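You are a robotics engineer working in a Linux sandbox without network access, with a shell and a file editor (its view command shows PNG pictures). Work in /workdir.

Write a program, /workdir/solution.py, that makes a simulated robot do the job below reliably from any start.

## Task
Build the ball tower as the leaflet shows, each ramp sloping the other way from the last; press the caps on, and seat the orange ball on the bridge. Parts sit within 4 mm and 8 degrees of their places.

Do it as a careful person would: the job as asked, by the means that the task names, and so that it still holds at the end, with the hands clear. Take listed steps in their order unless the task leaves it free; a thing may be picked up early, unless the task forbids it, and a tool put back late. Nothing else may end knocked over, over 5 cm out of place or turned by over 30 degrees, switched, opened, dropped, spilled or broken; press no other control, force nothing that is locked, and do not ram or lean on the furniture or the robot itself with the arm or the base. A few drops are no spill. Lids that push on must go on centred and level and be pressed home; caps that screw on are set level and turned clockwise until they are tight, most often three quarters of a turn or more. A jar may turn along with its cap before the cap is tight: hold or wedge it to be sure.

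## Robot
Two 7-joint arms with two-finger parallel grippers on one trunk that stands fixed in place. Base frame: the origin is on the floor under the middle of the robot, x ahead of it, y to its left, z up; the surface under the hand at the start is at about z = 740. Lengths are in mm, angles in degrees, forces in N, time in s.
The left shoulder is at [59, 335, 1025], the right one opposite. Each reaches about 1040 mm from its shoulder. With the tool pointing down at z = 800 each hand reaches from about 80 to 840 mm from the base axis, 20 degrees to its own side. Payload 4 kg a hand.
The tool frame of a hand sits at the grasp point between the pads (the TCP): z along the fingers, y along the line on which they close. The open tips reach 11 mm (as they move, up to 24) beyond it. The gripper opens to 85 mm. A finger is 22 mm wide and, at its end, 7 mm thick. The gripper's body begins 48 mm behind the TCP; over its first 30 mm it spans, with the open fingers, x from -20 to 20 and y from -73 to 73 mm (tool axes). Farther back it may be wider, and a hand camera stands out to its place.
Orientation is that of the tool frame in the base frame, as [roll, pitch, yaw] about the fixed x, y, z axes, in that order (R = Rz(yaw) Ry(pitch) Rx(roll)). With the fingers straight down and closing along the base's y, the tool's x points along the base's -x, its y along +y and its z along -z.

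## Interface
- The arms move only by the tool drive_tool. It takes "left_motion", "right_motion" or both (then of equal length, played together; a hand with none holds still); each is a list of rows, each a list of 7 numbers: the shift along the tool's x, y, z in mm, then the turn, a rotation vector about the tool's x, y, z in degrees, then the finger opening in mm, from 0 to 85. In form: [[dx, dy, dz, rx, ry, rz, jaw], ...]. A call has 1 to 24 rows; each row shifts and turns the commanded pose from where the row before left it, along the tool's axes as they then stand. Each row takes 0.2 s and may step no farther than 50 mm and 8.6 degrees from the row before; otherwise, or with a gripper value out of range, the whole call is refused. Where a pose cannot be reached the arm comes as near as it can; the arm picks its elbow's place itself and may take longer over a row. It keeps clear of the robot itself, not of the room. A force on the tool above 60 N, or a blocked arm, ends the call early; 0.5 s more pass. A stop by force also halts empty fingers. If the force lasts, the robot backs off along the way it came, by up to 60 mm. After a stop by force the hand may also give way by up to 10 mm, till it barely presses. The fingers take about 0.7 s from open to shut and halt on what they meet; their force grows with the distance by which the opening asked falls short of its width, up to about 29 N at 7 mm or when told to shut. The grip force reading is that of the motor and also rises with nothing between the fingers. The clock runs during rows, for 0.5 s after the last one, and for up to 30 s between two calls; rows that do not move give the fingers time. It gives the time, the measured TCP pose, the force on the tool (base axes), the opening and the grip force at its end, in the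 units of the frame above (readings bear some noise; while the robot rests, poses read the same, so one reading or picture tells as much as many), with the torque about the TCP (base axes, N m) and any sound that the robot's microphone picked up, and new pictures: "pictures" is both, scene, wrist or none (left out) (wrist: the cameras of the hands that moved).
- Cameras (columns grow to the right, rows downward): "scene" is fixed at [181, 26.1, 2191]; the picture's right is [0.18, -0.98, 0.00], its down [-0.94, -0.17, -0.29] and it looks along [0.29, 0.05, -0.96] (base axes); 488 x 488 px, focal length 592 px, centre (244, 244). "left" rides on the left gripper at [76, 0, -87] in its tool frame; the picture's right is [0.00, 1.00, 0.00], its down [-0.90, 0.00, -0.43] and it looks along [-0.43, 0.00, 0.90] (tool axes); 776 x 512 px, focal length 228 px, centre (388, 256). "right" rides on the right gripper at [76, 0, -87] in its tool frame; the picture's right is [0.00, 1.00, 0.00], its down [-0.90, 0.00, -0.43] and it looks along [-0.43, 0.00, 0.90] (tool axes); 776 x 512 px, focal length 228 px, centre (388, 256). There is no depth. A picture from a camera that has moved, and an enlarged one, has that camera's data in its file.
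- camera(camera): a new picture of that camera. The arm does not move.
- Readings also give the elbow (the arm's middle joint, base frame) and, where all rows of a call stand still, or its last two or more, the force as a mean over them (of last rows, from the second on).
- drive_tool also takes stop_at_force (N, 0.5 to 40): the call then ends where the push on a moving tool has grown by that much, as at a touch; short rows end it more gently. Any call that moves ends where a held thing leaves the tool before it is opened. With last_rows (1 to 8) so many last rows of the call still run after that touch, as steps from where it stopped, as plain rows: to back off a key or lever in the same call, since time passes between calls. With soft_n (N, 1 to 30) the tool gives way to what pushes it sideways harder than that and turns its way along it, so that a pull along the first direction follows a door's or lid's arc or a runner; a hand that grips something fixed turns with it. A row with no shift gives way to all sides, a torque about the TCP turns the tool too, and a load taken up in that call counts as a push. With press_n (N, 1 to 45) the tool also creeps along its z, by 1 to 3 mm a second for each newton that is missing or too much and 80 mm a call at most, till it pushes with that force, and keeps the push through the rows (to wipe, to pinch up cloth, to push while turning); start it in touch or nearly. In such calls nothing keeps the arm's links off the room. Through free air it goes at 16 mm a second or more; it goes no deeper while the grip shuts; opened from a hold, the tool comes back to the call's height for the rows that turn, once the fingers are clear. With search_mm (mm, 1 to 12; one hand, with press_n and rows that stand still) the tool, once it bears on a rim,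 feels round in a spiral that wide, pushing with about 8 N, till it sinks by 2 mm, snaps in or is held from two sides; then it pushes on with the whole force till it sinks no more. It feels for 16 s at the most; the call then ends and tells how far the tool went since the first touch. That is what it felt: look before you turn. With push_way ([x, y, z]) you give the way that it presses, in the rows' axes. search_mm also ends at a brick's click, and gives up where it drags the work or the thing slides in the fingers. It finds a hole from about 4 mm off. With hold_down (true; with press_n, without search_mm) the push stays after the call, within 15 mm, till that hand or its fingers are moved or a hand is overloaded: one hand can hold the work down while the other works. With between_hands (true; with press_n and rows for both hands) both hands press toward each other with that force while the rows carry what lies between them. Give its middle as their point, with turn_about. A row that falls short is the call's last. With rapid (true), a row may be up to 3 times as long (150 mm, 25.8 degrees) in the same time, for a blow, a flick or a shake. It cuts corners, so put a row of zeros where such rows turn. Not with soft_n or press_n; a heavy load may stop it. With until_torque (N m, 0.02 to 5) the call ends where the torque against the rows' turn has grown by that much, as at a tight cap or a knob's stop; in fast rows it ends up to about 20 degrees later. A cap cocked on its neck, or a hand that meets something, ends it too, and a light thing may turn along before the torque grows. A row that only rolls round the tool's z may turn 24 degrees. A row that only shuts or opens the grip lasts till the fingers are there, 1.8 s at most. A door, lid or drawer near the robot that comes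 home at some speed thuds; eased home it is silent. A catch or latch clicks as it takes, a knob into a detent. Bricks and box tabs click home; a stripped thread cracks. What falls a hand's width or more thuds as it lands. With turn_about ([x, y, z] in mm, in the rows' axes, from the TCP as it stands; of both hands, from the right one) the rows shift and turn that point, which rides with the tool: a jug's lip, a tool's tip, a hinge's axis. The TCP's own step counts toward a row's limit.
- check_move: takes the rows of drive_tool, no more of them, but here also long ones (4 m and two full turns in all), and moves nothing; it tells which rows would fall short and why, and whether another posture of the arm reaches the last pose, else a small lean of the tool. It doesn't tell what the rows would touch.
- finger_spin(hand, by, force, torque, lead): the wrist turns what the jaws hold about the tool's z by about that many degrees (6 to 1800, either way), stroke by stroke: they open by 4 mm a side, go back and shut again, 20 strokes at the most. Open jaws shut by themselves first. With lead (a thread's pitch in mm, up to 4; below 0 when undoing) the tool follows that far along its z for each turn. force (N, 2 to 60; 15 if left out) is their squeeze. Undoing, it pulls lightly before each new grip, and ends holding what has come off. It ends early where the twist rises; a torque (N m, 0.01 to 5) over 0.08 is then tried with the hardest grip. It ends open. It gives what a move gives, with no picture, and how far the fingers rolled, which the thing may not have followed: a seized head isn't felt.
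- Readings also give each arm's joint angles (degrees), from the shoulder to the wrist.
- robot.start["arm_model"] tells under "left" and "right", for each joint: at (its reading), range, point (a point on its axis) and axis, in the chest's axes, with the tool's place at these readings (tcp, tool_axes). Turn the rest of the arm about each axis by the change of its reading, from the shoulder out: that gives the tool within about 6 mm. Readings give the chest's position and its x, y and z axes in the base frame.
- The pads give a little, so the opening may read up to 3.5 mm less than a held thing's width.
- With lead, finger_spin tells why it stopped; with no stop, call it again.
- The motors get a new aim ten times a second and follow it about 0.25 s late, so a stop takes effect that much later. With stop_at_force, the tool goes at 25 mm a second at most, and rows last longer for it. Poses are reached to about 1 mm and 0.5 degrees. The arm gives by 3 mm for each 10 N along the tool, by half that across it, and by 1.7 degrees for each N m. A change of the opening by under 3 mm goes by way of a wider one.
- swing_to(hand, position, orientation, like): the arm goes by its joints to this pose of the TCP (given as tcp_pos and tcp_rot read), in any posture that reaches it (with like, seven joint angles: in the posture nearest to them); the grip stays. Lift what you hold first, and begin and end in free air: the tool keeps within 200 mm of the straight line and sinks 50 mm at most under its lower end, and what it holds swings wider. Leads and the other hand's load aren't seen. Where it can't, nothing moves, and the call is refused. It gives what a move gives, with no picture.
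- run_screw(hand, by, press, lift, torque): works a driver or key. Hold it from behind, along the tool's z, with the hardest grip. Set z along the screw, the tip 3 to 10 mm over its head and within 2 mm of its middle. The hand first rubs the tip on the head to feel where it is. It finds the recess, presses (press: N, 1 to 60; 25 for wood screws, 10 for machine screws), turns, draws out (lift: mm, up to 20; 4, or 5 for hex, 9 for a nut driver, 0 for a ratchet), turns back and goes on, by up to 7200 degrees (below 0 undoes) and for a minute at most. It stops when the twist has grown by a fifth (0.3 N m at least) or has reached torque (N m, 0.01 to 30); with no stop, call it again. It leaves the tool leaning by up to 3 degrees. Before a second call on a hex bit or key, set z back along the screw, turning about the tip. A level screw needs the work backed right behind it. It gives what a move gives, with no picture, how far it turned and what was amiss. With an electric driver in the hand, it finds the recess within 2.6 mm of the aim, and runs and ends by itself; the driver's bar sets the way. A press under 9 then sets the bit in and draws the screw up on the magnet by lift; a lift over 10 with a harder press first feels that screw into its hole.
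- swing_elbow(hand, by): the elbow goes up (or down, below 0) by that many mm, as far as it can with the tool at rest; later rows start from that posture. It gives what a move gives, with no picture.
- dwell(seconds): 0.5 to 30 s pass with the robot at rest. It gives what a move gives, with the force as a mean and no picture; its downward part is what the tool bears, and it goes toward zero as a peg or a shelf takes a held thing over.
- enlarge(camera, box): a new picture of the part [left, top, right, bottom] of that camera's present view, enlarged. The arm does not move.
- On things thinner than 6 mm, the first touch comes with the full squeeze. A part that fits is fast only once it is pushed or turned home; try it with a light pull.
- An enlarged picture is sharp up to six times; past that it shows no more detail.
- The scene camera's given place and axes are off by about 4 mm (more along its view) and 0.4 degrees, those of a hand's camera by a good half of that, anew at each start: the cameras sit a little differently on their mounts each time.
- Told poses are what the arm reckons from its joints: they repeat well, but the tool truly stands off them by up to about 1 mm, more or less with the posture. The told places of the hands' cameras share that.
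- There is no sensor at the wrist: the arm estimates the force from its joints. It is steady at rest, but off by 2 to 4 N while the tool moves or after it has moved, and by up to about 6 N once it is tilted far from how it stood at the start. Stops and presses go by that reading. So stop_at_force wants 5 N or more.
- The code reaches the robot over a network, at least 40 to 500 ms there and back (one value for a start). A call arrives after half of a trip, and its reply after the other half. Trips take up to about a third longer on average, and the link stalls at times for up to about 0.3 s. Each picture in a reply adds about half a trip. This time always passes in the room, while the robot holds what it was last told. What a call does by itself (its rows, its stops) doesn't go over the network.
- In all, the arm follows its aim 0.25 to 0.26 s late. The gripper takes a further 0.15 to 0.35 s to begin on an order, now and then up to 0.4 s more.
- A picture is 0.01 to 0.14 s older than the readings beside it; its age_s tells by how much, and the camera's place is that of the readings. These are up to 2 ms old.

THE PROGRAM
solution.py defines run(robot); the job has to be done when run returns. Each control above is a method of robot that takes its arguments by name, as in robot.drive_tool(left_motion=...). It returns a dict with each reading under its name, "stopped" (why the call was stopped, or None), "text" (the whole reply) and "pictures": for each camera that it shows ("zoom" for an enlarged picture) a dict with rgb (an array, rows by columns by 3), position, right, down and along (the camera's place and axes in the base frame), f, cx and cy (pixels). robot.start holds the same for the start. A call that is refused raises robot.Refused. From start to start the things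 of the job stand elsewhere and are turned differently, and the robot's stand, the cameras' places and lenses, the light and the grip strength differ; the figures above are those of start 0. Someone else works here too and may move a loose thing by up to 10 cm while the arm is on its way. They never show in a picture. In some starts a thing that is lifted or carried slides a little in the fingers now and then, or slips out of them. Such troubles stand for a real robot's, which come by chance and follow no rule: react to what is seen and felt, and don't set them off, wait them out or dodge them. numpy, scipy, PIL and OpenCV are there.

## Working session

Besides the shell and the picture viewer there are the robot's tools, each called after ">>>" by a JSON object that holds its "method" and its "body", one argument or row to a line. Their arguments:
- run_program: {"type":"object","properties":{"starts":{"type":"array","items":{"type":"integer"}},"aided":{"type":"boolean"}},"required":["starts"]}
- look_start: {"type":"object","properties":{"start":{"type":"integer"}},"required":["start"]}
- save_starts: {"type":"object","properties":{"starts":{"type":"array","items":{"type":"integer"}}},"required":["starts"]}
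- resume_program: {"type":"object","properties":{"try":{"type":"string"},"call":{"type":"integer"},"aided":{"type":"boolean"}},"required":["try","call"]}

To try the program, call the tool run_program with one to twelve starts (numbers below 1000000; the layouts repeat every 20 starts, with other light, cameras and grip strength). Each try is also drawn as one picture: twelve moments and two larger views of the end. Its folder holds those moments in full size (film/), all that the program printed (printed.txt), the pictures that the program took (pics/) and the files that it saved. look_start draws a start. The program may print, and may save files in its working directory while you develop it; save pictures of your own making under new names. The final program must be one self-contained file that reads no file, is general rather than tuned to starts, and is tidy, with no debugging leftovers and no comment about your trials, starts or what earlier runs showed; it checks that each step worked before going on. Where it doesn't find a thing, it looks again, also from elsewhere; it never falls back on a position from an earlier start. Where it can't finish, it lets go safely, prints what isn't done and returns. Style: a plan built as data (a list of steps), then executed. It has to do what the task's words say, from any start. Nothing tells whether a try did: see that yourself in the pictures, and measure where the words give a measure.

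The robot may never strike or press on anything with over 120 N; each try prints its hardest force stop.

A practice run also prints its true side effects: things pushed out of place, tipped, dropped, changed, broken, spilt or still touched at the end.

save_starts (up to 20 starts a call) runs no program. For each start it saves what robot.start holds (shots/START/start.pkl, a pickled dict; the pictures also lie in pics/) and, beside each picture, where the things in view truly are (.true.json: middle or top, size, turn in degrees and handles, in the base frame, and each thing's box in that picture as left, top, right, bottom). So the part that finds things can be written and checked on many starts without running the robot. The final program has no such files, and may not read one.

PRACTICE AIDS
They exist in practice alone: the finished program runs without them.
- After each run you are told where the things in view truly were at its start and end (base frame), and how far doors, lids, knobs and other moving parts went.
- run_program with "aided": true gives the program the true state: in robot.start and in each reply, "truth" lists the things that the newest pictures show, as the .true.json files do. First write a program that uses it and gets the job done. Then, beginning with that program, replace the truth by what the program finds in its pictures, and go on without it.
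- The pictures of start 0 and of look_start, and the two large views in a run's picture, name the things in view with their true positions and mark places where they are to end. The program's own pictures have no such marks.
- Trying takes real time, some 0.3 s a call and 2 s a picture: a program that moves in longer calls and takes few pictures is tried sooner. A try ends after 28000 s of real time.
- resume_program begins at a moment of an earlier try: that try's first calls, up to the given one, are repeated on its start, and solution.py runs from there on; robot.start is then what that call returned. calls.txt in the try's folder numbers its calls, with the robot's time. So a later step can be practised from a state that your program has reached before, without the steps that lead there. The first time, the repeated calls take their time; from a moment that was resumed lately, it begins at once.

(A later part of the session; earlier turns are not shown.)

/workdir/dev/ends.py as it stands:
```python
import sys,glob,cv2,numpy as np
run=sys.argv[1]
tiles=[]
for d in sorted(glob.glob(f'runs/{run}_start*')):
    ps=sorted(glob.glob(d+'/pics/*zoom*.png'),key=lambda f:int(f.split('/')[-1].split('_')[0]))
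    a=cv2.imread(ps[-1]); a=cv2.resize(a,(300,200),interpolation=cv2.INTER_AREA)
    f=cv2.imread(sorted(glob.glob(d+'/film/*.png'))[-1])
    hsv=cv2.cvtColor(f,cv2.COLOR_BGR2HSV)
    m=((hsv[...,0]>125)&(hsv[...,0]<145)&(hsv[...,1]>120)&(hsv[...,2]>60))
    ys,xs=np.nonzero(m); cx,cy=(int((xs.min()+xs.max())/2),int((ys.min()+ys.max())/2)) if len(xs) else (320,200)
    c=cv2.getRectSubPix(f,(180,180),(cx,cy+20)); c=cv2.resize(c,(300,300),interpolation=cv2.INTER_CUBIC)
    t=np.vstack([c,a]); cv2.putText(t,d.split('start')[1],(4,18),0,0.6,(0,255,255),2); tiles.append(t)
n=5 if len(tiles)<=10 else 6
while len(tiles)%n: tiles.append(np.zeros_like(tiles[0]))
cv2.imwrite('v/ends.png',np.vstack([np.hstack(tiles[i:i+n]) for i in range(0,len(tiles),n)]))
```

>>> {"method": "run_program", "body": {
  "starts": [61200,70311,81422,92533,13644,24755,35866,46977,57088,68199,79210,80321]
}}

```text
start 61200: the program ran to its end; ended at 1072 s after 406 calls; force stops 0; side effects: none; picture: runs/038_start61200/film.png
truly, at the start (base frame, mm): tower base middle [557.0, 115.0, 755.0], turned -90.0 degrees; run-out middle [684.0, 91.0, 754.0], turned -98.0 degrees; catch pad middle [418.0, 192.0, 749.0], turned -82.0 degrees; yellow pillar middle [435.0, -31.0, 764.0], turned -87.0 degrees; yellow pillar middle [730.0, -214.0, 764.0], turned 157.0 degrees; tower ramp middle [418.0, 427.0, 759.0], turned 56.0 degrees; blue pillar middle [713.0, -360.0, 760.0], turned 102.0 degrees; red pillar middle [376.0, 11.0, 753.0], turned 123.0 degrees; tower ramp middle [507.0, -184.0, 759.0], turned -88.0 degrees; blue pillar middle [664.0, -141.0, 760.0], turned 32.0 degrees; red pillar middle [825.0, -244.0, 753.0], turned -25.0 degrees; tower ramp middle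 [550.0, 455.0, 759.0], turned -89.0 degrees; blue pillar middle [755.0, -130.0, 760.0], turned 99.0 degrees; red pillar middle [399.0, -156.0, 753.0], turned 159.0 degrees; tower ramp middle [588.0, -215.0, 759.0], turned -86.0 degrees; blue pillar middle [681.0, -217.0, 760.0], turned -69.0 degrees
truly, at the end (base frame, mm): tower base middle [557.0, 115.0, 755.0], turned -90.0 degrees; run-out middle [603.0, 136.0, 777.0], turned 58.0 degrees; catch pad middle [530.0, 76.0, 769.0], turned -123.0 degrees; yellow pillar middle [602.0, 230.0, 784.0], turned -101.0 degrees; yellow pillar middle [602.0, 0.0, 784.0], turned 157.0 degrees; tower ramp middle [602.0, 116.0, 904.0], turned -90.0 degrees; blue pillar middle [602.0, 1.0, 963.0], turned 102.0 degrees; red pillar middle [602.0, 230.0, 882.0], turned 107.0 degrees; tower ramp middle [602.0, 115.0, 861.0], turned 90.0 degrees; blue pillar middle [602.0, 230.0, 832.0], turned 32.0 degrees; red pillar middle [602.0, 231.0, 970.0], turned -11.0 degrees; tower ramp middle [602.0, 115.0, 817.0], turned -90.0 degrees; blue pillar middle [602.0, 231.0, 919.0], turned 83.0 degrees; red pillar middle [602.0, 1.0, 926.0], turned 161.0 degrees; tower ramp middle [602.0, 116.0, 948.0], turned 90.0 degrees; blue pillar middle [603.0, 0.0, 875.0], turned -68.0 degrees
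Setback: the cap is not where it was.
The tower stands, with its caps on and the ball on the bridge.

start 70311: the program ran to its end; ended at 1056 s after 469 calls; force stops 0; side effects: none; picture: runs/038_start70311/film.png
truly, at the start (base frame, mm): tower base middle [595.0, 187.0, 755.0], turned -91.0 degrees; run-out middle [451.0, 226.0, 754.0], turned -90.0 degrees; catch pad middle [735.0, 73.0, 749.0], turned 178.0 degrees; yellow pillar middle [696.0, -155.0, 764.0], turned 70.0 degrees; yellow pillar middle [677.0, -22.0, 764.0], turned 38.0 degrees; tower ramp middle [399.0, 450.0, 759.0], turned 21.0 degrees; blue pillar middle [748.0, -280.0, 760.0], turned 78.0 degrees; red pillar middle [677.0, -232.0, 753.0], turned -145.0 degrees; tower ramp middle [532.0, -192.0, 759.0], turned -86.0 degrees; blue pillar middle [891.0, -261.0, 760.0], turned 7.0 degrees; red pillar middle [401.0, -112.0, 753.0], turned -114.0 degrees; tower ramp middle [588.0, 482.0, 759.0], turned -83.0 degrees; blue pillar middle [764.0, 161.0, 760.0], turned 71.0 degrees; red pillar middle [382.0, 46.0, 753.0], turned 41.0 degrees; tower ramp middle [620.0, -180.0, 759.0], turned 87.0 degrees; blue pillar middle [744.0, -151.0, 760.0], turned 173.0 degrees
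truly, at the end (base frame, mm): tower base middle [595.0, 187.0, 755.0], turned -91.0 degrees; run-out middle [616.0, 225.0, 774.0], turned 57.0 degrees; catch pad middle [566.0, 150.0, 769.0], turned -123.0 degrees; yellow pillar middle [638.0, 71.0, 784.0], turned 68.0 degrees; yellow pillar middle [643.0, 301.0, 784.0], turned 114.0 degrees; tower ramp middle [641.0, 186.0, 861.0], turned 89.0 degrees; blue pillar middle [643.0, 301.0, 919.0], turned 135.0 degrees; red pillar middle [637.0, 71.0, 926.0], turned -148.0 degrees; tower ramp middle [640.0, 186.0, 904.0], turned -91.0 degrees; blue pillar middle [637.0, 72.0, 963.0], turned 19.0 degrees; red pillar middle [638.0, 71.0, 839.0], turned -128.0 degrees; tower ramp middle [641.0, 186.0, 817.0], turned -91.0 degrees; blue pillar middle [643.0, 301.0, 832.0], turned 86.0 degrees; red pillar middle [643.0, 301.0, 882.0], turned 41.0 degrees; tower ramp middle [640.0, 187.0, 948.0], turned 88.0 degrees; blue pillar middle [638.0, 71.0, 875.0], turned 173.0 degrees
Setback: the left arm stopped: stopped in row 1 (left hand): the held thing left the tool; the commanded pose is now the measured one.
Setback: the left arm stopped: stopped in row 2 (left hand): the held thing left the tool; the commanded pose is now the measured one.
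Setback: the right arm stopped: stopped in row 8 (right hand): the held thing left the tool; the commanded pose is now the measured one.
The tower stands, with its caps on and the ball on the bridge.

start 81422: the program ran to its end; ended at 1094 s after 441 calls; force stops 0; side effects: none; picture: runs/038_start81422/film.png
truly, at the start (base frame, mm): tower base middle [449.0, 59.0, 755.0], turned -2.0 degrees; run-out middle [646.0, -250.0, 754.0], turned -76.0 degrees; catch pad middle [705.0, -123.0, 749.0], turned -155.0 degrees; yellow pillar middle [516.0, -505.0, 764.0], turned -135.0 degrees; yellow pillar middle [702.0, -363.0, 764.0], turned -53.0 degrees; tower ramp middle [445.0, 312.0, 759.0], turned -114.0 degrees; blue pillar middle [363.0, -63.0, 760.0], turned 127.0 degrees; red pillar middle [665.0, -492.0, 753.0], turned -174.0 degrees; tower ramp middle [512.0, -276.0, 759.0], turned -93.0 degrees; blue pillar middle [633.0, -111.0, 760.0], turned -171.0 degrees; red pillar middle [293.0, -221.0, 753.0], turned 90.0 degrees; tower ramp middle [571.0, 302.0, 759.0], turned -86.0 degrees; blue pillar middle [716.0, -229.0, 760.0], turned -117.0 degrees; red pillar middle [635.0, 46.0, 753.0], turned 63.0 degrees; tower ramp middle [577.0, -180.0, 759.0], turned 87.0 degrees; blue pillar middle [333.0, -292.0, 760.0], turned -34.0 degrees
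truly, at the end (base frame, mm): tower base middle [449.0, 59.0, 755.0], turned -2.0 degrees; run-out middle [412.0, 81.0, 774.0], turned 146.0 degrees; catch pad middle [487.0, 31.0, 769.0], turned -34.0 degrees; yellow pillar middle [336.0, 109.0, 784.0], turned -121.0 degrees; yellow pillar middle [566.0, 100.0, 784.0], turned -65.0 degrees; tower ramp middle [452.0, 105.0, 948.0], turned 178.0 degrees; blue pillar middle [337.0, 109.0, 832.0], turned 124.0 degrees; red pillar middle [337.0, 110.0, 970.0], turned -173.0 degrees; tower ramp middle [452.0, 105.0, 861.0], turned 178.0 degrees; blue pillar middle [567.0, 100.0, 875.0], turned -174.0 degrees; red pillar middle [567.0, 100.0, 926.0], turned 133.0 degrees; tower ramp middle [452.0, 105.0, 904.0], turned -2.0 degrees; blue pillar middle [337.0, 109.0, 919.0], turned -103.0 degrees; red pillar middle [337.0, 109.0, 882.0], turned 92.0 degrees; tower ramp middle [451.0, 104.0, 817.0], turned -2.0 degrees; blue pillar middle [567.0, 100.0, 963.0], turned -37.0 degrees
Setback: the right arm stopped: stopped in row 9 (right hand): the held thing left the tool; the commanded pose is now the measured one.
The tower stands, with its caps on and the ball on the bridge.

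start 92533: the program ran to its end; ended at 841 s after 341 calls; force stops 0; side effects: none; picture: runs/038_start92533/film.png
truly, at the start (base frame, mm): tower base middle [386.0, -74.0, 755.0], turned -150.0 degrees; run-out middle [698.0, 0.0, 754.0], turned -118.0 degrees; catch pad middle [692.0, -145.0, 749.0], turned 35.0 degrees; yellow pillar middle [634.0, -294.0, 764.0], turned 163.0 degrees; yellow pillar middle [697.0, -345.0, 764.0], turned 115.0 degrees; tower ramp middle [503.0, 268.0, 759.0], turned 88.0 degrees; blue pillar middle [571.0, -276.0, 760.0], turned 115.0 degrees; red pillar middle [846.0, -358.0, 753.0], turned -176.0 degrees; tower ramp middle [447.0, -465.0, 759.0], turned 107.0 degrees; blue pillar middle [644.0, -342.0, 760.0], turned -55.0 degrees; red pillar middle [751.0, -306.0, 753.0], turned -122.0 degrees; tower ramp middle [572.0, 252.0, 759.0], turned -81.0 degrees; blue pillar middle [624.0, -218.0, 760.0], turned 1.0 degrees; red pillar middle [895.0, -430.0, 753.0], turned -47.0 degrees; tower ramp middle [582.0, -437.0, 759.0], turned 89.0 degrees; blue pillar middle [653.0, -534.0, 760.0], turned -10.0 degrees
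truly, at the end (base frame, mm): tower base middle [386.0, -74.0, 755.0], turned -150.0 degrees; run-out middle [430.0, -72.0, 774.0], turned -2.0 degrees; catch pad middle [339.0, -69.0, 769.0], turned 178.0 degrees; yellow pillar middle [508.0, -55.0, 784.0], turned 162.0 degrees; yellow pillar middle [309.0, -170.0, 784.0], turned 86.0 degrees; tower ramp middle [408.0, -113.0, 948.0], turned 30.0 degrees; blue pillar middle [309.0, -170.0, 875.0], turned 116.0 degrees; red pillar middle [308.0, -171.0, 926.0], turned -102.0 degrees; tower ramp middle [408.0, -113.0, 817.0], turned -150.0 degrees; blue pillar middle [508.0, -56.0, 919.0], turned -55.0 degrees; red pillar middle [508.0, -56.0, 882.0], turned -122.0 degrees; tower ramp middle [408.0, -113.0, 904.0], turned -150.0 degrees; blue pillar middle [508.0, -55.0, 832.0], turned 2.0 degrees; red pillar middle [507.0, -56.0, 970.0], turned -32.0 degrees; tower ramp middle [408.0, -113.0, 861.0], turned 30.0 degrees; blue pillar middle [309.0, -171.0, 963.0], turned 4.0 degrees
The tower stands, with its caps on and the ball on the bridge.

start 13644: the program ran to its end; ended at 940 s after 388 calls; force stops 0; side effects: none; picture: runs/038_start13644/film.png
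truly, at the start (base frame, mm): tower base middle [557.0, 115.0, 755.0], turned -90.0 degrees; run-out middle [416.0, 112.0, 754.0], turned -112.0 degrees; catch pad middle [829.0, -162.0, 749.0], turned -95.0 degrees; yellow pillar middle [468.0, -85.0, 764.0], turned 60.0 degrees; yellow pillar middle [805.0, -240.0, 764.0], turned 101.0 degrees; tower ramp middle [492.0, 465.0, 759.0], turned 84.0 degrees; blue pillar middle [534.0, -164.0, 760.0], turned 133.0 degrees; red pillar middle [565.0, -359.0, 753.0], turned -63.0 degrees; tower ramp middle [371.0, -305.0, 759.0], turned -25.0 degrees; blue pillar middle [418.0, -157.0, 760.0], turned -159.0 degrees; red pillar middle [720.0, -227.0, 753.0], turned -123.0 degrees; tower ramp middle [574.0, 456.0, 759.0], turned -91.0 degrees; blue pillar middle [721.0, 143.0, 760.0], turned -178.0 degrees; red pillar middle [701.0, 81.0, 753.0], turned 137.0 degrees; tower ramp middle [613.0, -182.0, 759.0], turned 103.0 degrees; blue pillar middle [480.0, -160.0, 760.0], turned -49.0 degrees
truly, at the end (base frame, mm): tower base middle [557.0, 115.0, 755.0], turned -90.0 degrees; run-out middle [577.0, 153.0, 774.0], turned 58.0 degrees; catch pad middle [529.0, 77.0, 769.0], turned -122.0 degrees; yellow pillar middle [602.0, 230.0, 784.0], turned 61.0 degrees; yellow pillar middle [602.0, 0.0, 784.0], turned 101.0 degrees; tower ramp middle [603.0, 116.0, 904.0], turned -90.0 degrees; blue pillar middle [603.0, 231.0, 919.0], turned 134.0 degrees; red pillar middle [603.0, 231.0, 970.0], turned -33.0 degrees; tower ramp middle [603.0, 116.0, 948.0], turned 90.0 degrees; blue pillar middle [602.0, 230.0, 832.0], turned -159.0 degrees; red pillar middle [603.0, 231.0, 882.0], turned -107.0 degrees; tower ramp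 middle [602.0, 115.0, 817.0], turned -90.0 degrees; blue pillar middle [603.0, 1.0, 963.0], turned -131.0 degrees; red pillar middle [602.0, 0.0, 839.0], turned 124.0 degrees; tower ramp middle [602.0, 116.0, 861.0], turned 90.0 degrees; blue pillar middle [603.0, 1.0, 875.0], turned -49.0 degrees
The tower stands, with its caps on and the ball on the bridge.

start 24755: the program ran to its end; ended at 989 s after 404 calls; force stops 0; side effects: none; picture: runs/038_start24755/film.png
truly, at the start (base frame, mm): tower base middle [524.0, 6.0, 755.0], turned -93.0 degrees; run-out middle [695.0, 52.0, 754.0], turned -165.0 degrees; catch pad middle [852.0, -334.0, 749.0], turned -59.0 degrees; yellow pillar middle [384.0, -300.0, 764.0], turned -33.0 degrees; yellow pillar middle [712.0, -299.0, 764.0], turned -104.0 degrees; tower ramp middle [433.0, 336.0, 759.0], turned 52.0 degrees; blue pillar middle [454.0, -301.0, 760.0], turned 83.0 degrees; red pillar middle [672.0, -32.0, 753.0], turned 128.0 degrees; tower ramp middle [513.0, -296.0, 759.0], turned -93.0 degrees; blue pillar middle [795.0, -476.0, 760.0], turned 99.0 degrees; red pillar middle [716.0, -90.0, 753.0], turned -155.0 degrees; tower ramp middle [581.0, 340.0, 759.0], turned -90.0 degrees; blue pillar middle [761.0, -397.0, 760.0], turned 17.0 degrees; red pillar middle [657.0, -231.0, 753.0], turned -111.0 degrees; tower ramp middle [604.0, -312.0, 759.0], turned 92.0 degrees; blue pillar middle [659.0, -297.0, 760.0], turned 141.0 degrees
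truly, at the end (base frame, mm): tower base middle [524.0, 6.0, 755.0], turned -93.0 degrees; run-out middle [546.0, 43.0, 774.0], turned 55.0 degrees; catch pad middle [495.0, -30.0, 769.0], turned -126.0 degrees; yellow pillar middle [562.0, -112.0, 784.0], turned -36.0 degrees; yellow pillar middle [576.0, 118.0, 784.0], turned -78.0 degrees; tower ramp middle [569.0, 3.0, 948.0], turned 87.0 degrees; blue pillar middle [576.0, 118.0, 919.0], turned 95.0 degrees; red pillar middle [576.0, 118.0, 882.0], turned 156.0 degrees; tower ramp middle [570.0, 3.0, 861.0], turned 86.0 degrees; blue pillar middle [562.0, -111.0, 963.0], turned 111.0 degrees; red pillar middle [562.0, -112.0, 926.0], turned -145.0 degrees; tower ramp middle [569.0, 3.0, 817.0], turned -93.0 degrees; blue pillar middle [576.0, 118.0, 832.0], turned 29.0 degrees; red pillar middle [562.0, -112.0, 839.0], turned -57.0 degrees; tower ramp middle [569.0, 3.0, 904.0], turned -93.0 degrees; blue pillar middle [563.0, -112.0, 875.0], turned 137.0 degrees
The tower stands, with its caps on and the ball on the bridge.

start 35866: the program ran to its end; ended at 833 s after 388 calls; force stops 0; side effects: none; picture: runs/038_start35866/film.png
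truly, at the start (base frame, mm): tower base middle [567.0, 120.0, 755.0], turned -89.0 degrees; run-out middle [718.0, 219.0, 754.0], turned -120.0 degrees; catch pad middle [720.0, 89.0, 749.0], turned 49.0 degrees; yellow pillar middle [719.0, -334.0, 764.0], turned -84.0 degrees; yellow pillar middle [732.0, -273.0, 764.0], turned 80.0 degrees; tower ramp middle [358.0, 254.0, 759.0], turned -43.0 degrees; blue pillar middle [326.0, -98.0, 760.0], turned -117.0 degrees; red pillar middle [450.0, -325.0, 753.0], turned -105.0 degrees; tower ramp middle [526.0, -180.0, 759.0], turned -91.0 degrees; blue pillar middle [781.0, -184.0, 760.0], turned -78.0 degrees; red pillar middle [373.0, -231.0, 753.0], turned 119.0 degrees; tower ramp middle [522.0, 476.0, 759.0], turned -91.0 degrees; blue pillar middle [860.0, -144.0, 760.0], turned -142.0 degrees; red pillar middle [911.0, -193.0, 753.0], turned 22.0 degrees; tower ramp middle [606.0, -227.0, 759.0], turned 104.0 degrees; blue pillar middle [695.0, -140.0, 760.0], turned 49.0 degrees
truly, at the end (base frame, mm): tower base middle [567.0, 120.0, 755.0], turned -89.0 degrees; run-out middle [587.0, 157.0, 774.0], turned 59.0 degrees; catch pad middle [541.0, 81.0, 769.0], turned -121.0 degrees; yellow pillar middle [614.0, 5.0, 784.0], turned -83.0 degrees; yellow pillar middle [612.0, 235.0, 784.0], turned 96.0 degrees; tower ramp middle [612.0, 119.0, 904.0], turned -90.0 degrees; blue pillar middle [612.0, 235.0, 832.0], turned -116.0 degrees; red pillar middle [613.0, 4.0, 926.0], turned -134.0 degrees; tower ramp middle [612.0, 120.0, 861.0], turned 90.0 degrees; blue pillar middle [611.0, 234.0, 919.0], turned -78.0 degrees; red pillar middle [611.0, 235.0, 882.0], turned 145.0 degrees; tower ramp middle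 [613.0, 120.0, 817.0], turned -90.0 degrees; blue pillar middle [613.0, 4.0, 963.0], turned -128.0 degrees; red pillar middle [611.0, 234.0, 970.0], turned 54.0 degrees; tower ramp middle [612.0, 120.0, 948.0], turned 91.0 degrees; blue pillar middle [613.0, 5.0, 875.0], turned 49.0 degrees
Setback: the red pillar is not where it was.
The tower stands, with its caps on and the ball on the bridge.

start 46977: the program ran to its end; ended at 926 s after 416 calls; force stops 0; side effects: none; picture: runs/038_start46977/film.png
truly, at the start (base frame, mm): tower base middle [464.0, 96.0, 755.0], turned -144.0 degrees; run-out middle [711.0, 194.0, 754.0], turned 110.0 degrees; catch pad middle [707.0, -28.0, 749.0], turned 133.0 degrees; yellow pillar middle [378.0, -203.0, 764.0], turned -26.0 degrees; yellow pillar middle [871.0, -183.0, 764.0], turned 129.0 degrees; tower ramp middle [376.0, 364.0, 759.0], turned 154.0 degrees; blue pillar middle [870.0, -287.0, 760.0], turned 0.0 degrees; red pillar middle [695.0, 87.0, 753.0], turned -56.0 degrees; tower ramp middle [502.0, -200.0, 759.0], turned -90.0 degrees; blue pillar middle [723.0, -149.0, 760.0], turned 161.0 degrees; red pillar middle [686.0, -104.0, 753.0], turned 104.0 degrees; tower ramp middle [557.0, 512.0, 759.0], turned -94.0 degrees; blue pillar middle [647.0, -238.0, 760.0], turned 153.0 degrees; red pillar middle [618.0, -438.0, 753.0], turned -159.0 degrees; tower ramp middle [579.0, -201.0, 759.0], turned 90.0 degrees; blue pillar middle [679.0, -307.0, 760.0], turned -153.0 degrees
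truly, at the end (base frame, mm): tower base middle [464.0, 96.0, 755.0], turned -144.0 degrees; run-out middle [506.0, 102.0, 774.0], turned 4.0 degrees; catch pad middle [417.0, 95.0, 769.0], turned -176.0 degrees; yellow pillar middle [584.0, 127.0, 784.0], turned 11.0 degrees; yellow pillar middle [398.0, -8.0, 784.0], turned 119.0 degrees; tower ramp middle [491.0, 59.0, 948.0], turned 36.0 degrees; blue pillar middle [399.0, -9.0, 963.0], turned 7.0 degrees; red pillar middle [398.0, -9.0, 926.0], turned -65.0 degrees; tower ramp middle [491.0, 60.0, 817.0], turned -144.0 degrees; tower ramp middle [491.0, 59.0, 904.0], turned -144.0 degrees; blue pillar middle [398.0, -8.0, 875.0], turned 160.0 degrees; red pillar middle [584.0, 127.0, 970.0], turned -64.0 degrees; tower ramp middle [491.0, 59.0, 861.0], turned 36.0 degrees; blue pillar middle [584.0, 127.0, 919.0], turned -159.0 degrees; red pillar middle [398.0, -8.0, 839.0], turned -107.0 degrees; funnel bridge middle [492.0, 59.0, 990.0], turned -144.0 degrees
Setback: the right arm stopped: stopped in row 2 (right hand): the held thing left the tool; the commanded pose is now the measured one.
The tower stands, with its caps on and the ball on the bridge.

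start 57088: the program ran to its end; ended at 853 s after 370 calls; force stops 0; side effects: none; picture: runs/038_start57088/film.png
truly, at the start (base frame, mm): tower base middle [497.0, 48.0, 755.0], turned 179.0 degrees; run-out middle [709.0, 55.0, 754.0], turned -92.0 degrees; catch pad middle [703.0, -58.0, 749.0], turned -21.0 degrees; yellow pillar middle [635.0, -152.0, 764.0], turned -66.0 degrees; yellow pillar middle [599.0, -98.0, 764.0], turned -26.0 degrees; tower ramp middle [391.0, 271.0, 759.0], turned 15.0 degrees; blue pillar middle [477.0, -329.0, 760.0], turned -112.0 degrees; red pillar middle [715.0, -193.0, 753.0], turned -101.0 degrees; tower ramp middle [551.0, -491.0, 759.0], turned -175.0 degrees; blue pillar middle [669.0, -412.0, 760.0], turned -91.0 degrees; red pillar middle [770.0, -528.0, 753.0], turned 85.0 degrees; tower ramp middle [579.0, 365.0, 759.0], turned -88.0 degrees; blue pillar middle [667.0, -221.0, 760.0], turned 18.0 degrees; red pillar middle [386.0, -200.0, 753.0], turned -148.0 degrees; tower ramp middle [568.0, -307.0, 759.0], turned 82.0 degrees; blue pillar middle [688.0, -350.0, 760.0], turned 87.0 degrees
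truly, at the end (base frame, mm): tower base middle [497.0, 48.0, 755.0], turned 179.0 degrees; run-out middle [535.0, 27.0, 774.0], turned -33.0 degrees; catch pad middle [459.0, 76.0, 769.0], turned 147.0 degrees; yellow pillar middle [611.0, 1.0, 784.0], turned -67.0 degrees; yellow pillar middle [381.0, 5.0, 784.0], turned -28.0 degrees; tower ramp middle [496.0, 3.0, 948.0], turned -1.0 degrees; blue pillar middle [381.0, 4.0, 963.0], turned -113.0 degrees; tower ramp middle [496.0, 3.0, 817.0], turned 179.0 degrees; blue pillar middle [611.0, 1.0, 919.0], turned -93.0 degrees; red pillar middle [611.0, 1.0, 970.0], turned 129.0 degrees; tower ramp middle [496.0, 3.0, 904.0], turned 179.0 degrees; blue pillar middle [611.0, 1.0, 832.0], turned 17.0 degrees; red pillar middle [381.0, 4.0, 839.0], turned -148.0 degrees; tower ramp middle [496.0, 3.0, 861.0], turned -1.0 degrees; blue pillar middle [381.0, 4.0, 875.0], turned 102.0 degrees; red pillar middle [381.0, 5.0, 926.0], turned -151.0 degrees
Setback: the ramp is not where it was.
The tower stands, with its caps on and the ball on the bridge.

start 68199: the program ran to its end; ended at 967 s after 418 calls; force stops 0; side effects: none; picture: runs/038_start68199/film.png
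truly, at the start (base frame, mm): tower base middle [396.0, 217.0, 755.0], turned -30.0 degrees; run-out middle [685.0, 259.0, 754.0], turned 54.0 degrees; catch pad middle [691.0, 44.0, 749.0], turned 75.0 degrees; yellow pillar middle [628.0, -162.0, 764.0], turned -1.0 degrees; yellow pillar middle [321.0, -188.0, 764.0], turned -11.0 degrees; tower ramp middle [518.0, 572.0, 759.0], turned -91.0 degrees; blue pillar middle [402.0, -152.0, 760.0], turned -112.0 degrees; red pillar middle [653.0, 117.0, 753.0], turned -100.0 degrees; tower ramp middle [520.0, -125.0, 759.0], turned -93.0 degrees; blue pillar middle [686.0, -42.0, 760.0], turned 33.0 degrees; red pillar middle [573.0, -265.0, 753.0], turned -158.0 degrees; tower ramp middle [641.0, 518.0, 759.0], turned -66.0 degrees; blue pillar middle [604.0, 103.0, 760.0], turned 102.0 degrees; red pillar middle [696.0, -191.0, 753.0], turned -148.0 degrees; tower ramp middle [572.0, -100.0, 759.0], turned 90.0 degrees; blue pillar middle [765.0, -126.0, 760.0], turned -110.0 degrees
truly, at the end (base frame, mm): tower base middle [396.0, 217.0, 755.0], turned -30.0 degrees; run-out middle [373.0, 253.0, 774.0], turned 118.0 degrees; catch pad middle [416.0, 174.0, 769.0], turned -62.0 degrees; yellow pillar middle [319.0, 313.0, 784.0], turned 60.0 degrees; yellow pillar middle [519.0, 199.0, 784.0], turned -11.0 degrees; tower ramp middle [420.0, 256.0, 861.0], turned 150.0 degrees; blue pillar middle [519.0, 199.0, 875.0], turned -110.0 degrees; red pillar middle [519.0, 199.0, 839.0], turned -101.0 degrees; tower ramp middle [419.0, 256.0, 817.0], turned -30.0 degrees; blue pillar middle [320.0, 314.0, 919.0], turned 48.0 degrees; red pillar middle [320.0, 314.0, 970.0], turned -154.0 degrees; tower ramp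 middle [419.0, 256.0, 904.0], turned -30.0 degrees; blue pillar middle [319.0, 313.0, 832.0], turned 102.0 degrees; red pillar middle [320.0, 313.0, 882.0], turned -117.0 degrees; tower ramp middle [420.0, 256.0, 948.0], turned 150.0 degrees; blue pillar middle [520.0, 199.0, 963.0], turned -15.0 degrees
Setback: the right arm stopped: stopped in row 12 (right hand): the held thing left the tool; the commanded pose is now the measured one.
The tower stands, with its caps on and the ball on the bridge.

start 79210: the program ran to its end; ended at 1245 s after 582 calls; force stops 0; side effects: none; picture: runs/038_start79210/film.png
truly, at the start (base frame, mm): tower base middle [545.0, -6.0, 755.0], turned -89.0 degrees; run-out middle [727.0, 63.0, 754.0], turned 83.0 degrees; catch pad middle [708.0, -104.0, 749.0], turned 120.0 degrees; yellow pillar middle [737.0, -300.0, 764.0], turned -161.0 degrees; yellow pillar middle [687.0, -476.0, 764.0], turned 13.0 degrees; tower ramp middle [327.0, 262.0, 759.0], turned -83.0 degrees; blue pillar middle [397.0, 8.0, 760.0], turned -93.0 degrees; red pillar middle [719.0, -236.0, 753.0], turned 91.0 degrees; tower ramp middle [456.0, -337.0, 759.0], turned -89.0 degrees; blue pillar middle [368.0, -178.0, 760.0], turned -22.0 degrees; red pillar middle [676.0, -396.0, 753.0], turned -74.0 degrees; tower ramp middle [562.0, 376.0, 759.0], turned -98.0 degrees; blue pillar middle [796.0, -234.0, 760.0], turned 46.0 degrees; red pillar middle [675.0, -269.0, 753.0], turned 127.0 degrees; tower ramp middle [557.0, -306.0, 759.0], turned 96.0 degrees; blue pillar middle [632.0, -203.0, 760.0], turned -41.0 degrees
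truly, at the end (base frame, mm): tower base middle [545.0, -6.0, 755.0], turned -89.0 degrees; run-out middle [564.0, 32.0, 774.0], turned 60.0 degrees; catch pad middle [518.0, -45.0, 769.0], turned -120.0 degrees; yellow pillar middle [586.0, 110.0, 784.0], turned -129.0 degrees; yellow pillar middle [593.0, -120.0, 784.0], turned 14.0 degrees; tower ramp middle [590.0, -5.0, 817.0], turned -88.0 degrees; blue pillar middle [586.0, 109.0, 832.0], turned -91.0 degrees; red pillar middle [586.0, 110.0, 970.0], turned 80.0 degrees; tower ramp middle [590.0, -5.0, 948.0], turned 92.0 degrees; blue pillar middle [587.0, 110.0, 919.0], turned -20.0 degrees; red pillar middle [593.0, -120.0, 926.0], turned -74.0 degrees; tower ramp middle [590.0, -5.0, 904.0], turned -88.0 degrees; blue pillar middle [593.0, -120.0, 963.0], turned 48.0 degrees; red pillar middle [587.0, 110.0, 882.0], turned 113.0 degrees; tower ramp middle [590.0, -5.0, 861.0], turned 92.0 degrees; blue pillar middle [593.0, -120.0, 875.0], turned -38.0 degrees
Setback: the fingers did not get hold of the run-out.
Setback: the fingers did not get hold of the ball.
Setback: the fingers did not get hold of the ball.
Setback: no ball is to be seen.
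Setback: no ball is within reach.
Setback: no ball is to be seen.
Setback: no ball is to be seen.
Not done: ball (step 14).

start 80321: the program ran to its end; ended at 1160 s after 475 calls; force stops 0; side effects: none; picture: runs/038_start80321/film.png
truly, at the start (base frame, mm): tower base middle [557.0, 115.0, 755.0], turned -90.0 degrees; run-out middle [707.0, 141.0, 754.0], turned -33.0 degrees; catch pad middle [733.0, 3.0, 749.0], turned -170.0 degrees; yellow pillar middle [683.0, -403.0, 764.0], turned -63.0 degrees; yellow pillar middle [737.0, -277.0, 764.0], turned 102.0 degrees; tower ramp middle [464.0, 457.0, 759.0], turned -91.0 degrees; blue pillar middle [480.0, -203.0, 760.0], turned 66.0 degrees; red pillar middle [689.0, -142.0, 753.0], turned -117.0 degrees; tower ramp middle [527.0, -239.0, 759.0], turned -91.0 degrees; blue pillar middle [384.0, -162.0, 760.0], turned -144.0 degrees; red pillar middle [637.0, -344.0, 753.0], turned -36.0 degrees; tower ramp middle [562.0, 471.0, 759.0], turned -84.0 degrees; blue pillar middle [850.0, -241.0, 760.0], turned -136.0 degrees; red pillar middle [626.0, -193.0, 753.0], turned 31.0 degrees; tower ramp middle [572.0, -200.0, 759.0], turned 90.0 degrees; blue pillar middle [738.0, -88.0, 760.0], turned 57.0 degrees
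truly, at the end (base frame, mm): tower base middle [557.0, 115.0, 755.0], turned -90.0 degrees; run-out middle [577.0, 154.0, 774.0], turned 58.0 degrees; catch pad middle [530.0, 78.0, 769.0], turned -122.0 degrees; yellow pillar middle [602.0, 0.0, 784.0], turned -63.0 degrees; yellow pillar middle [602.0, 230.0, 784.0], turned 131.0 degrees; tower ramp middle [601.0, 116.0, 904.0], turned -90.0 degrees; blue pillar middle [602.0, 1.0, 875.0], turned 66.0 degrees; red pillar middle [602.0, 1.0, 839.0], turned -118.0 degrees; tower ramp middle [601.0, 116.0, 948.0], turned 90.0 degrees; blue pillar middle [602.0, 231.0, 832.0], turned -144.0 degrees; red pillar middle [602.0, 2.0, 926.0], turned -34.0 degrees; tower ramp middle [602.0, 115.0, 817.0], turned -90.0 degrees; blue pillar middle [601.0, 231.0, 919.0], turned -122.0 degrees; red pillar middle [601.0, 231.0, 882.0], turned 33.0 degrees; tower ramp middle [602.0, 116.0, 861.0], turned 90.0 degrees; blue pillar middle [602.0, 1.0, 963.0], turned 62.0 degrees
Setback: the right arm stopped: stopped in row 9 (right hand): the held thing left the tool; the commanded pose is now the measured one.
Setback: the right arm stopped: stopped in row 15 (right hand): the held thing left the tool; the commanded pose is now the measured one.
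The tower stands, with its caps on and the ball on the bridge.
```

```bash
cd /workdir; python3 dev/ends.py 038; ls runs/038_start61200 runs/038_start61200/pics | head -150; head -c 9000 runs/038_start61200/calls.txt | cut -c1-150 | head -90
```

```text
runs/038_start61200:
calls.txt
film
film.png
pics
printed.txt
solution.py

runs/038_start61200/pics:
000_left.json
000_left.png
000_right.json
000_right.png
000_scene.json
000_scene.png
005_zoom.json
005_zoom.png
008_zoom.json
008_zoom.png
011_zoom.json
011_zoom.png
015_zoom.json
015_zoom.png
017_zoom.json
017_zoom.png
020_zoom.json
020_zoom.png
024_zoom.json
024_zoom.png
027_zoom.json
027_zoom.png
031_zoom.json
031_zoom.png
033_zoom.json
033_zoom.png
037_zoom.json
037_zoom.png
040_zoom.json
040_zoom.png
043_zoom.json
043_zoom.png
047_zoom.json
047_zoom.png
051_zoom.json
051_zoom.png
062_zoom.json
062_zoom.png
068_zoom.json
068_zoom.png
071_zoom.json
071_zoom.png
079_zoom.json
079_zoom.png
085_zoom.json
085_zoom.png
089_zoom.json
089_zoom.png
096_zoom.json
096_zoom.png
098_zoom.json
098_zoom.png
100_zoom.json
100_zoom.png
104_zoom.json
104_zoom.png
106_zoom.json
106_zoom.png
108_zoom.json
108_zoom.png
112_zoom.json
112_zoom.png
120_zoom.json
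120_zoom.png
125_zoom.json
125_zoom.png
129_zoom.json
129_zoom.png
136_zoom.json
136_zoom.png
142_zoom.json
142_zoom.png
145_zoom.json
145_zoom.png
153_zoom.json
153_zoom.png
158_zoom.json
158_zoom.png
161_zoom.json
161_zoom.png
168_zoom.json
168_zoom.png
174_zoom.json
174_zoom.png
177_zoom.json
177_zoom.png
185_zoom.json
185_zoom.png
190_zoom.json
190_zoom.png
193_zoom.json
193_zoom.png
201_zoom.json
201_zoom.png
206_zoom.json
206_zoom.png
209_zoom.json
209_zoom.png
216_zoom.json
216_zoom.png
221_zoom.json
221_zoom.png
225_zoom.json
225_zoom.png
232_zoom.json
232_zoom.png
237_zoom.json
237_zoom.png
241_zoom.json
241_zoom.png
248_zoom.json
248_zoom.png
253_zoom.json
253_zoom.png
257_zoom.json
257_zoom.png
264_zoom.json
264_zoom.png
269_zoom.json
269_zoom.png
273_zoom.json
273_zoom.png
280_zoom.json
280_zoom.png
285_zoom.json
285_zoom.png
287_zoom.json
287_zoom.png
296_zoom.json
296_zoom.png
301_zoom.json
301_zoom.png
305_zoom.json
305_zoom.png
312_zoom.json
312_zoom.png
317_zoom.json
317_zoom.png
320_zoom.json
320_zoom.png
328_zoom.json
1 5.7 s drive_tool
2 6.8 s drive_tool
3 10.5 s drive_tool
4 10.9 s enlarge
5 13.2 s drive_tool
6 13.6 s enlarge
7 16.1 s drive_tool
8 16.5 s enlarge
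9 20.4 s drive_tool
10 24.1 s drive_tool
11 24.5 s enlarge
12 27.0 s drive_tool
13 27.4 s enlarge
14 29.7 s drive_tool
15 30.1 s enlarge
16 36.9 s drive_tool
17 39.1 s swing_elbow
18 39.5 s enlarge
19 43.4 s drive_tool
20 43.8 s enlarge
21 47.3 s drive_tool
22 49.1 s swing_elbow
23 49.5 s enlarge
24 53.4 s drive_tool
25 53.8 s enlarge
26 59.5 s drive_tool
27 64.2 s drive_tool
28 64.6 s enlarge
29 68.5 s drive_tool
30 68.9 s enlarge
31 72.6 s drive_tool
32 73.0 s enlarge
33 76.9 s drive_tool
34 78.8 s swing_elbow
35 79.2 s enlarge
36 108.6 s drive_tool
37 112.3 s drive_tool
38 112.7 s enlarge
39 114.7 s drive_tool
40 117.7 s drive_tool
41 119.2 s drive_tool
42 120.5 s drive_tool
43 122.2 s drive_tool
44 128.0 s drive_tool
45 130.1 s drive_tool
46 130.5 s enlarge
47 134.9 s drive_tool
48 136.6 s drive_tool
49 137.9 s drive_tool
50 139.8 s drive_tool
51 140.2 s enlarge
52 174.5 s drive_tool
53 174.9 s enlarge
54 176.8 s drive_tool
55 179.8 s drive_tool
56 181.3 s drive_tool
57 182.6 s drive_tool
58 184.3 s drive_tool
59 187.6 s drive_tool
60 188.0 s enlarge
61 192.3 s drive_tool
62 193.8 s drive_tool
63 195.1 s drive_tool
64 197.0 s drive_tool
65 197.3 s enlarge
66 215.6 s drive_tool
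67 219.1 s drive_tool
68 219.5 s enlarge
69 221.3 s drive_tool
70 222.6 s drive_tool
71 224.1 s drive_tool
72 227.6 s drive_tool
73 231.3 s drive_tool
74 231.7 s enlarge
75 234.0 s drive_tool
76 234.4 s enlarge
77 236.9 s drive_tool
78 237.3 s enlarge
79 241.2 s drive_tool
80 244.9 s drive_tool
81 245.2 s enlarge
82 247.5 s drive_tool
83 247.9 s enlarge
84 250.2 s drive_tool
85 250.6 s enlarge
86 284.5 s drive_tool
87 287.8 s drive_tool
88 288.2 s enlarge
89 289.8 s drive_tool
90 292.7 s drive_tool
```

View /workdir/runs/038_start61200/film.png

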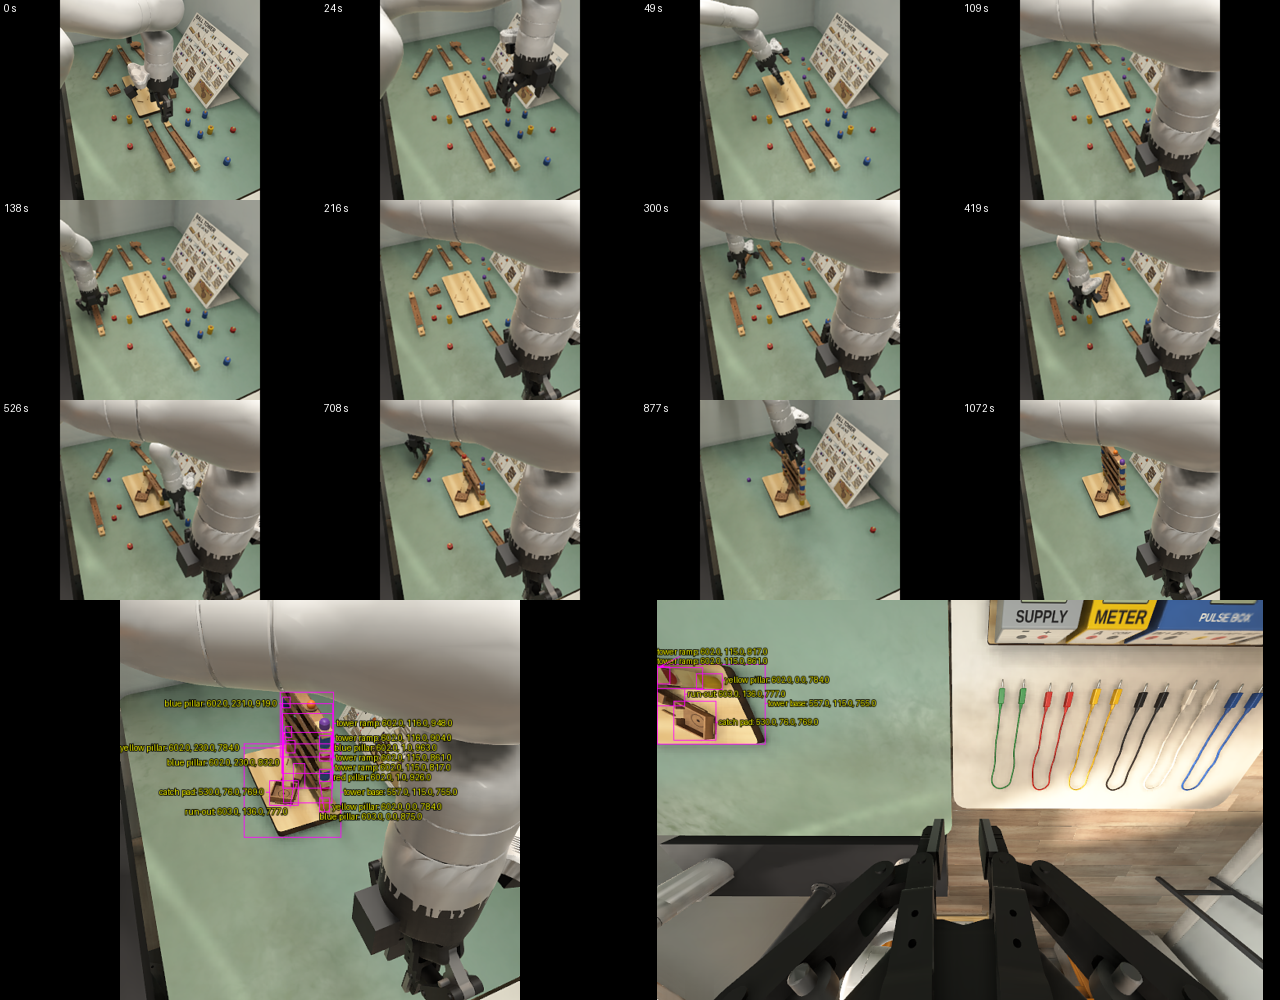

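```bash
cd /workdir && cat > dev/zs.py <<'E'
import sys,glob,cv2,numpy as np
d=glob.glob(f'/workdir/runs/{sys.argv[1]}*')[0]; lo,hi=int(sys.argv[2]),int(sys.argv[3]); cols=int(sys.argv[4]) if len(sys.argv)>4 else 4
fs=sorted(glob.glob(d+'/pics/*zoom.png'),key=lambda f:int(f.split('/')[-1].split('_')[0]))
fs=[f for f in fs if lo<=int(f.split('/')[-1].split('_')[0])<=hi]
w=1560//cols; h=w*2//3; T=[]
for f in fs:
    im=cv2.resize(cv2.imread(f),(w,h),interpolation=cv2.INTER_AREA); cv2.putText(im,f.split('/')[-1].split('_')[0],(4,20),0,0.7,(0,255,255),2); T.append(im)
T+=[T[0]*0]*(-len(T)%cols)
cv2.imwrite('/workdir/v/a.png',np.vstack([np.hstack(T[i:i+cols]) for i in range(0,len(T),cols)]))
E
python3 dev/zs.py 038_start61200 140 245 5
```

```text
(no output)
```

View /workdir/v/a.png

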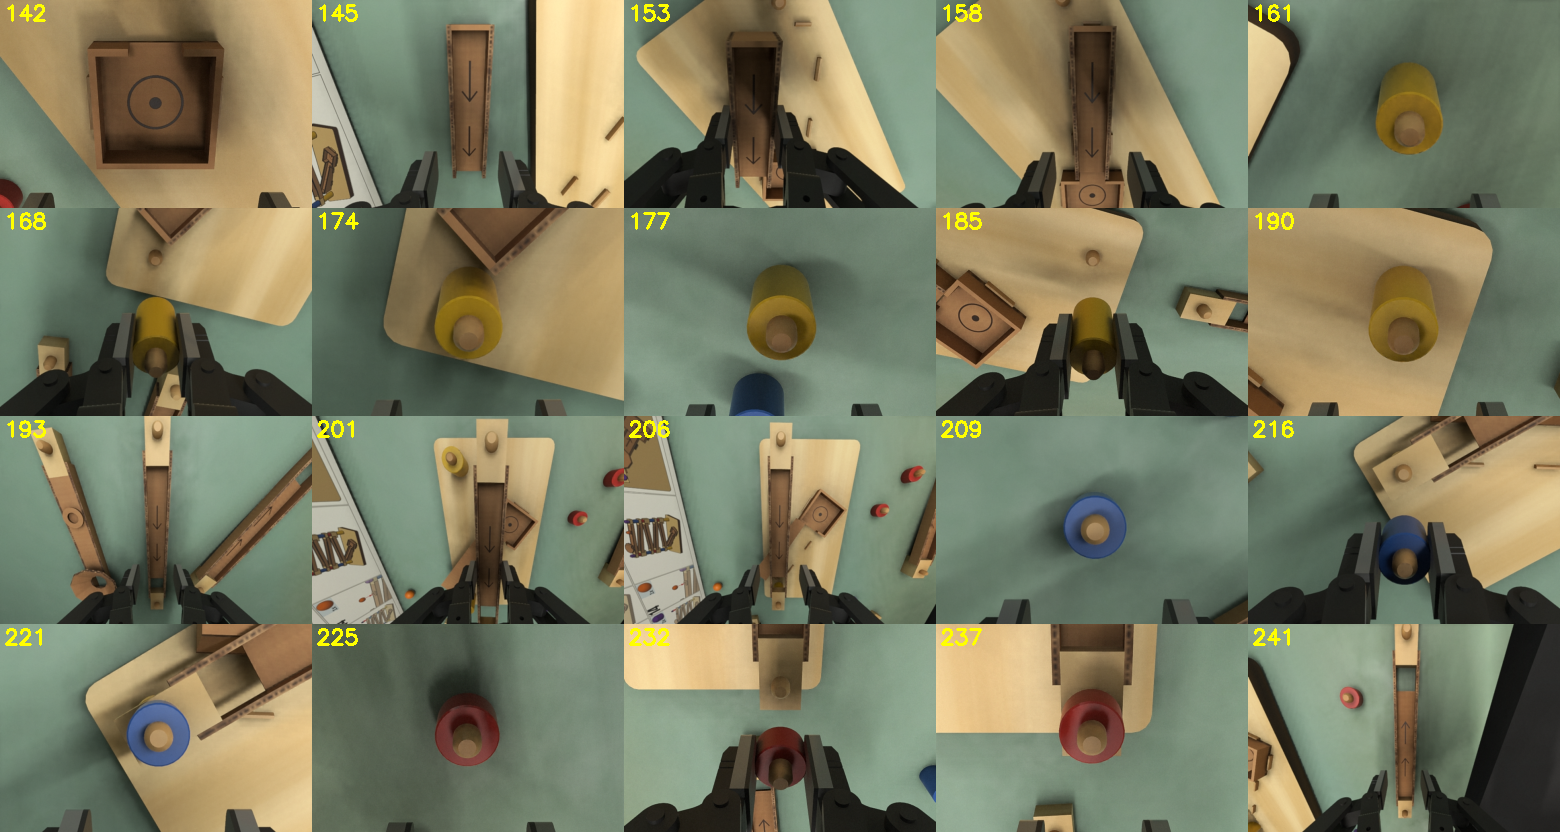

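```bash
cd /workdir && python3 - <<'E'
import cv2,numpy as np
d='runs/038_start61200/pics/'
T=[]
for n in (158,168,174,185,190,206):
    im=cv2.imread(f'{d}{n}_zoom.png'); im=cv2.resize(im,(776,512)); cv2.putText(im,str(n),(4,25),0,0.9,(0,255,255),2); T.append(im)
cv2.imwrite('v/a.png',cv2.resize(np.vstack([np.hstack(T[i:i+2]) for i in (0,2,4)]),None,fx=.9,fy=.9,interpolation=cv2.INTER_AREA))
E
sed -n 118,165p runs/038_start61200/calls.txt | tr '\n' ';'; ls runs/038_start61200/film
```

```text
118 380.5 s enlarge;119 382.2 s drive_tool;120 385.1 s drive_tool;121 386.8 s drive_tool;122 388.1 s drive_tool;123 389.8 s drive_tool;124 395.1 s drive_tool;125 395.4 s enlarge;126 400.1 s drive_tool;127 401.6 s drive_tool;128 402.9 s drive_tool;129 404.8 s drive_tool;130 405.2 s enlarge;131 419.0 s drive_tool;132 419.4 s enlarge;133 421.1 s drive_tool;134 424.0 s drive_tool;135 425.5 s drive_tool;136 426.8 s drive_tool;137 428.4 s drive_tool;138 433.0 s drive_tool;139 433.4 s enlarge;140 437.9 s drive_tool;141 439.3 s drive_tool;142 440.6 s drive_tool;143 442.5 s drive_tool;144 442.9 s enlarge;145 450.6 s drive_tool;146 454.1 s drive_tool;147 454.5 s enlarge;148 456.2 s drive_tool;149 459.3 s drive_tool;150 461.0 s drive_tool;151 462.3 s drive_tool;152 463.9 s drive_tool;153 466.9 s drive_tool;154 467.2 s enlarge;155 471.9 s drive_tool;156 473.3 s drive_tool;157 474.6 s drive_tool;158 476.5 s drive_tool;159 476.9 s enlarge;160 487.4 s drive_tool;161 491.1 s drive_tool;162 491.4 s enlarge;163 493.2 s drive_tool;164 496.3 s drive_tool;165 497.8 s drive_tool;00_0s.png
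01_24s.png
02_49s.png
03_109s.png
04_138s.png
05_216s.png
06_300s.png
07_419s.png
08_526s.png
09_708s.png
10_877s.png
11_1072s.png
```

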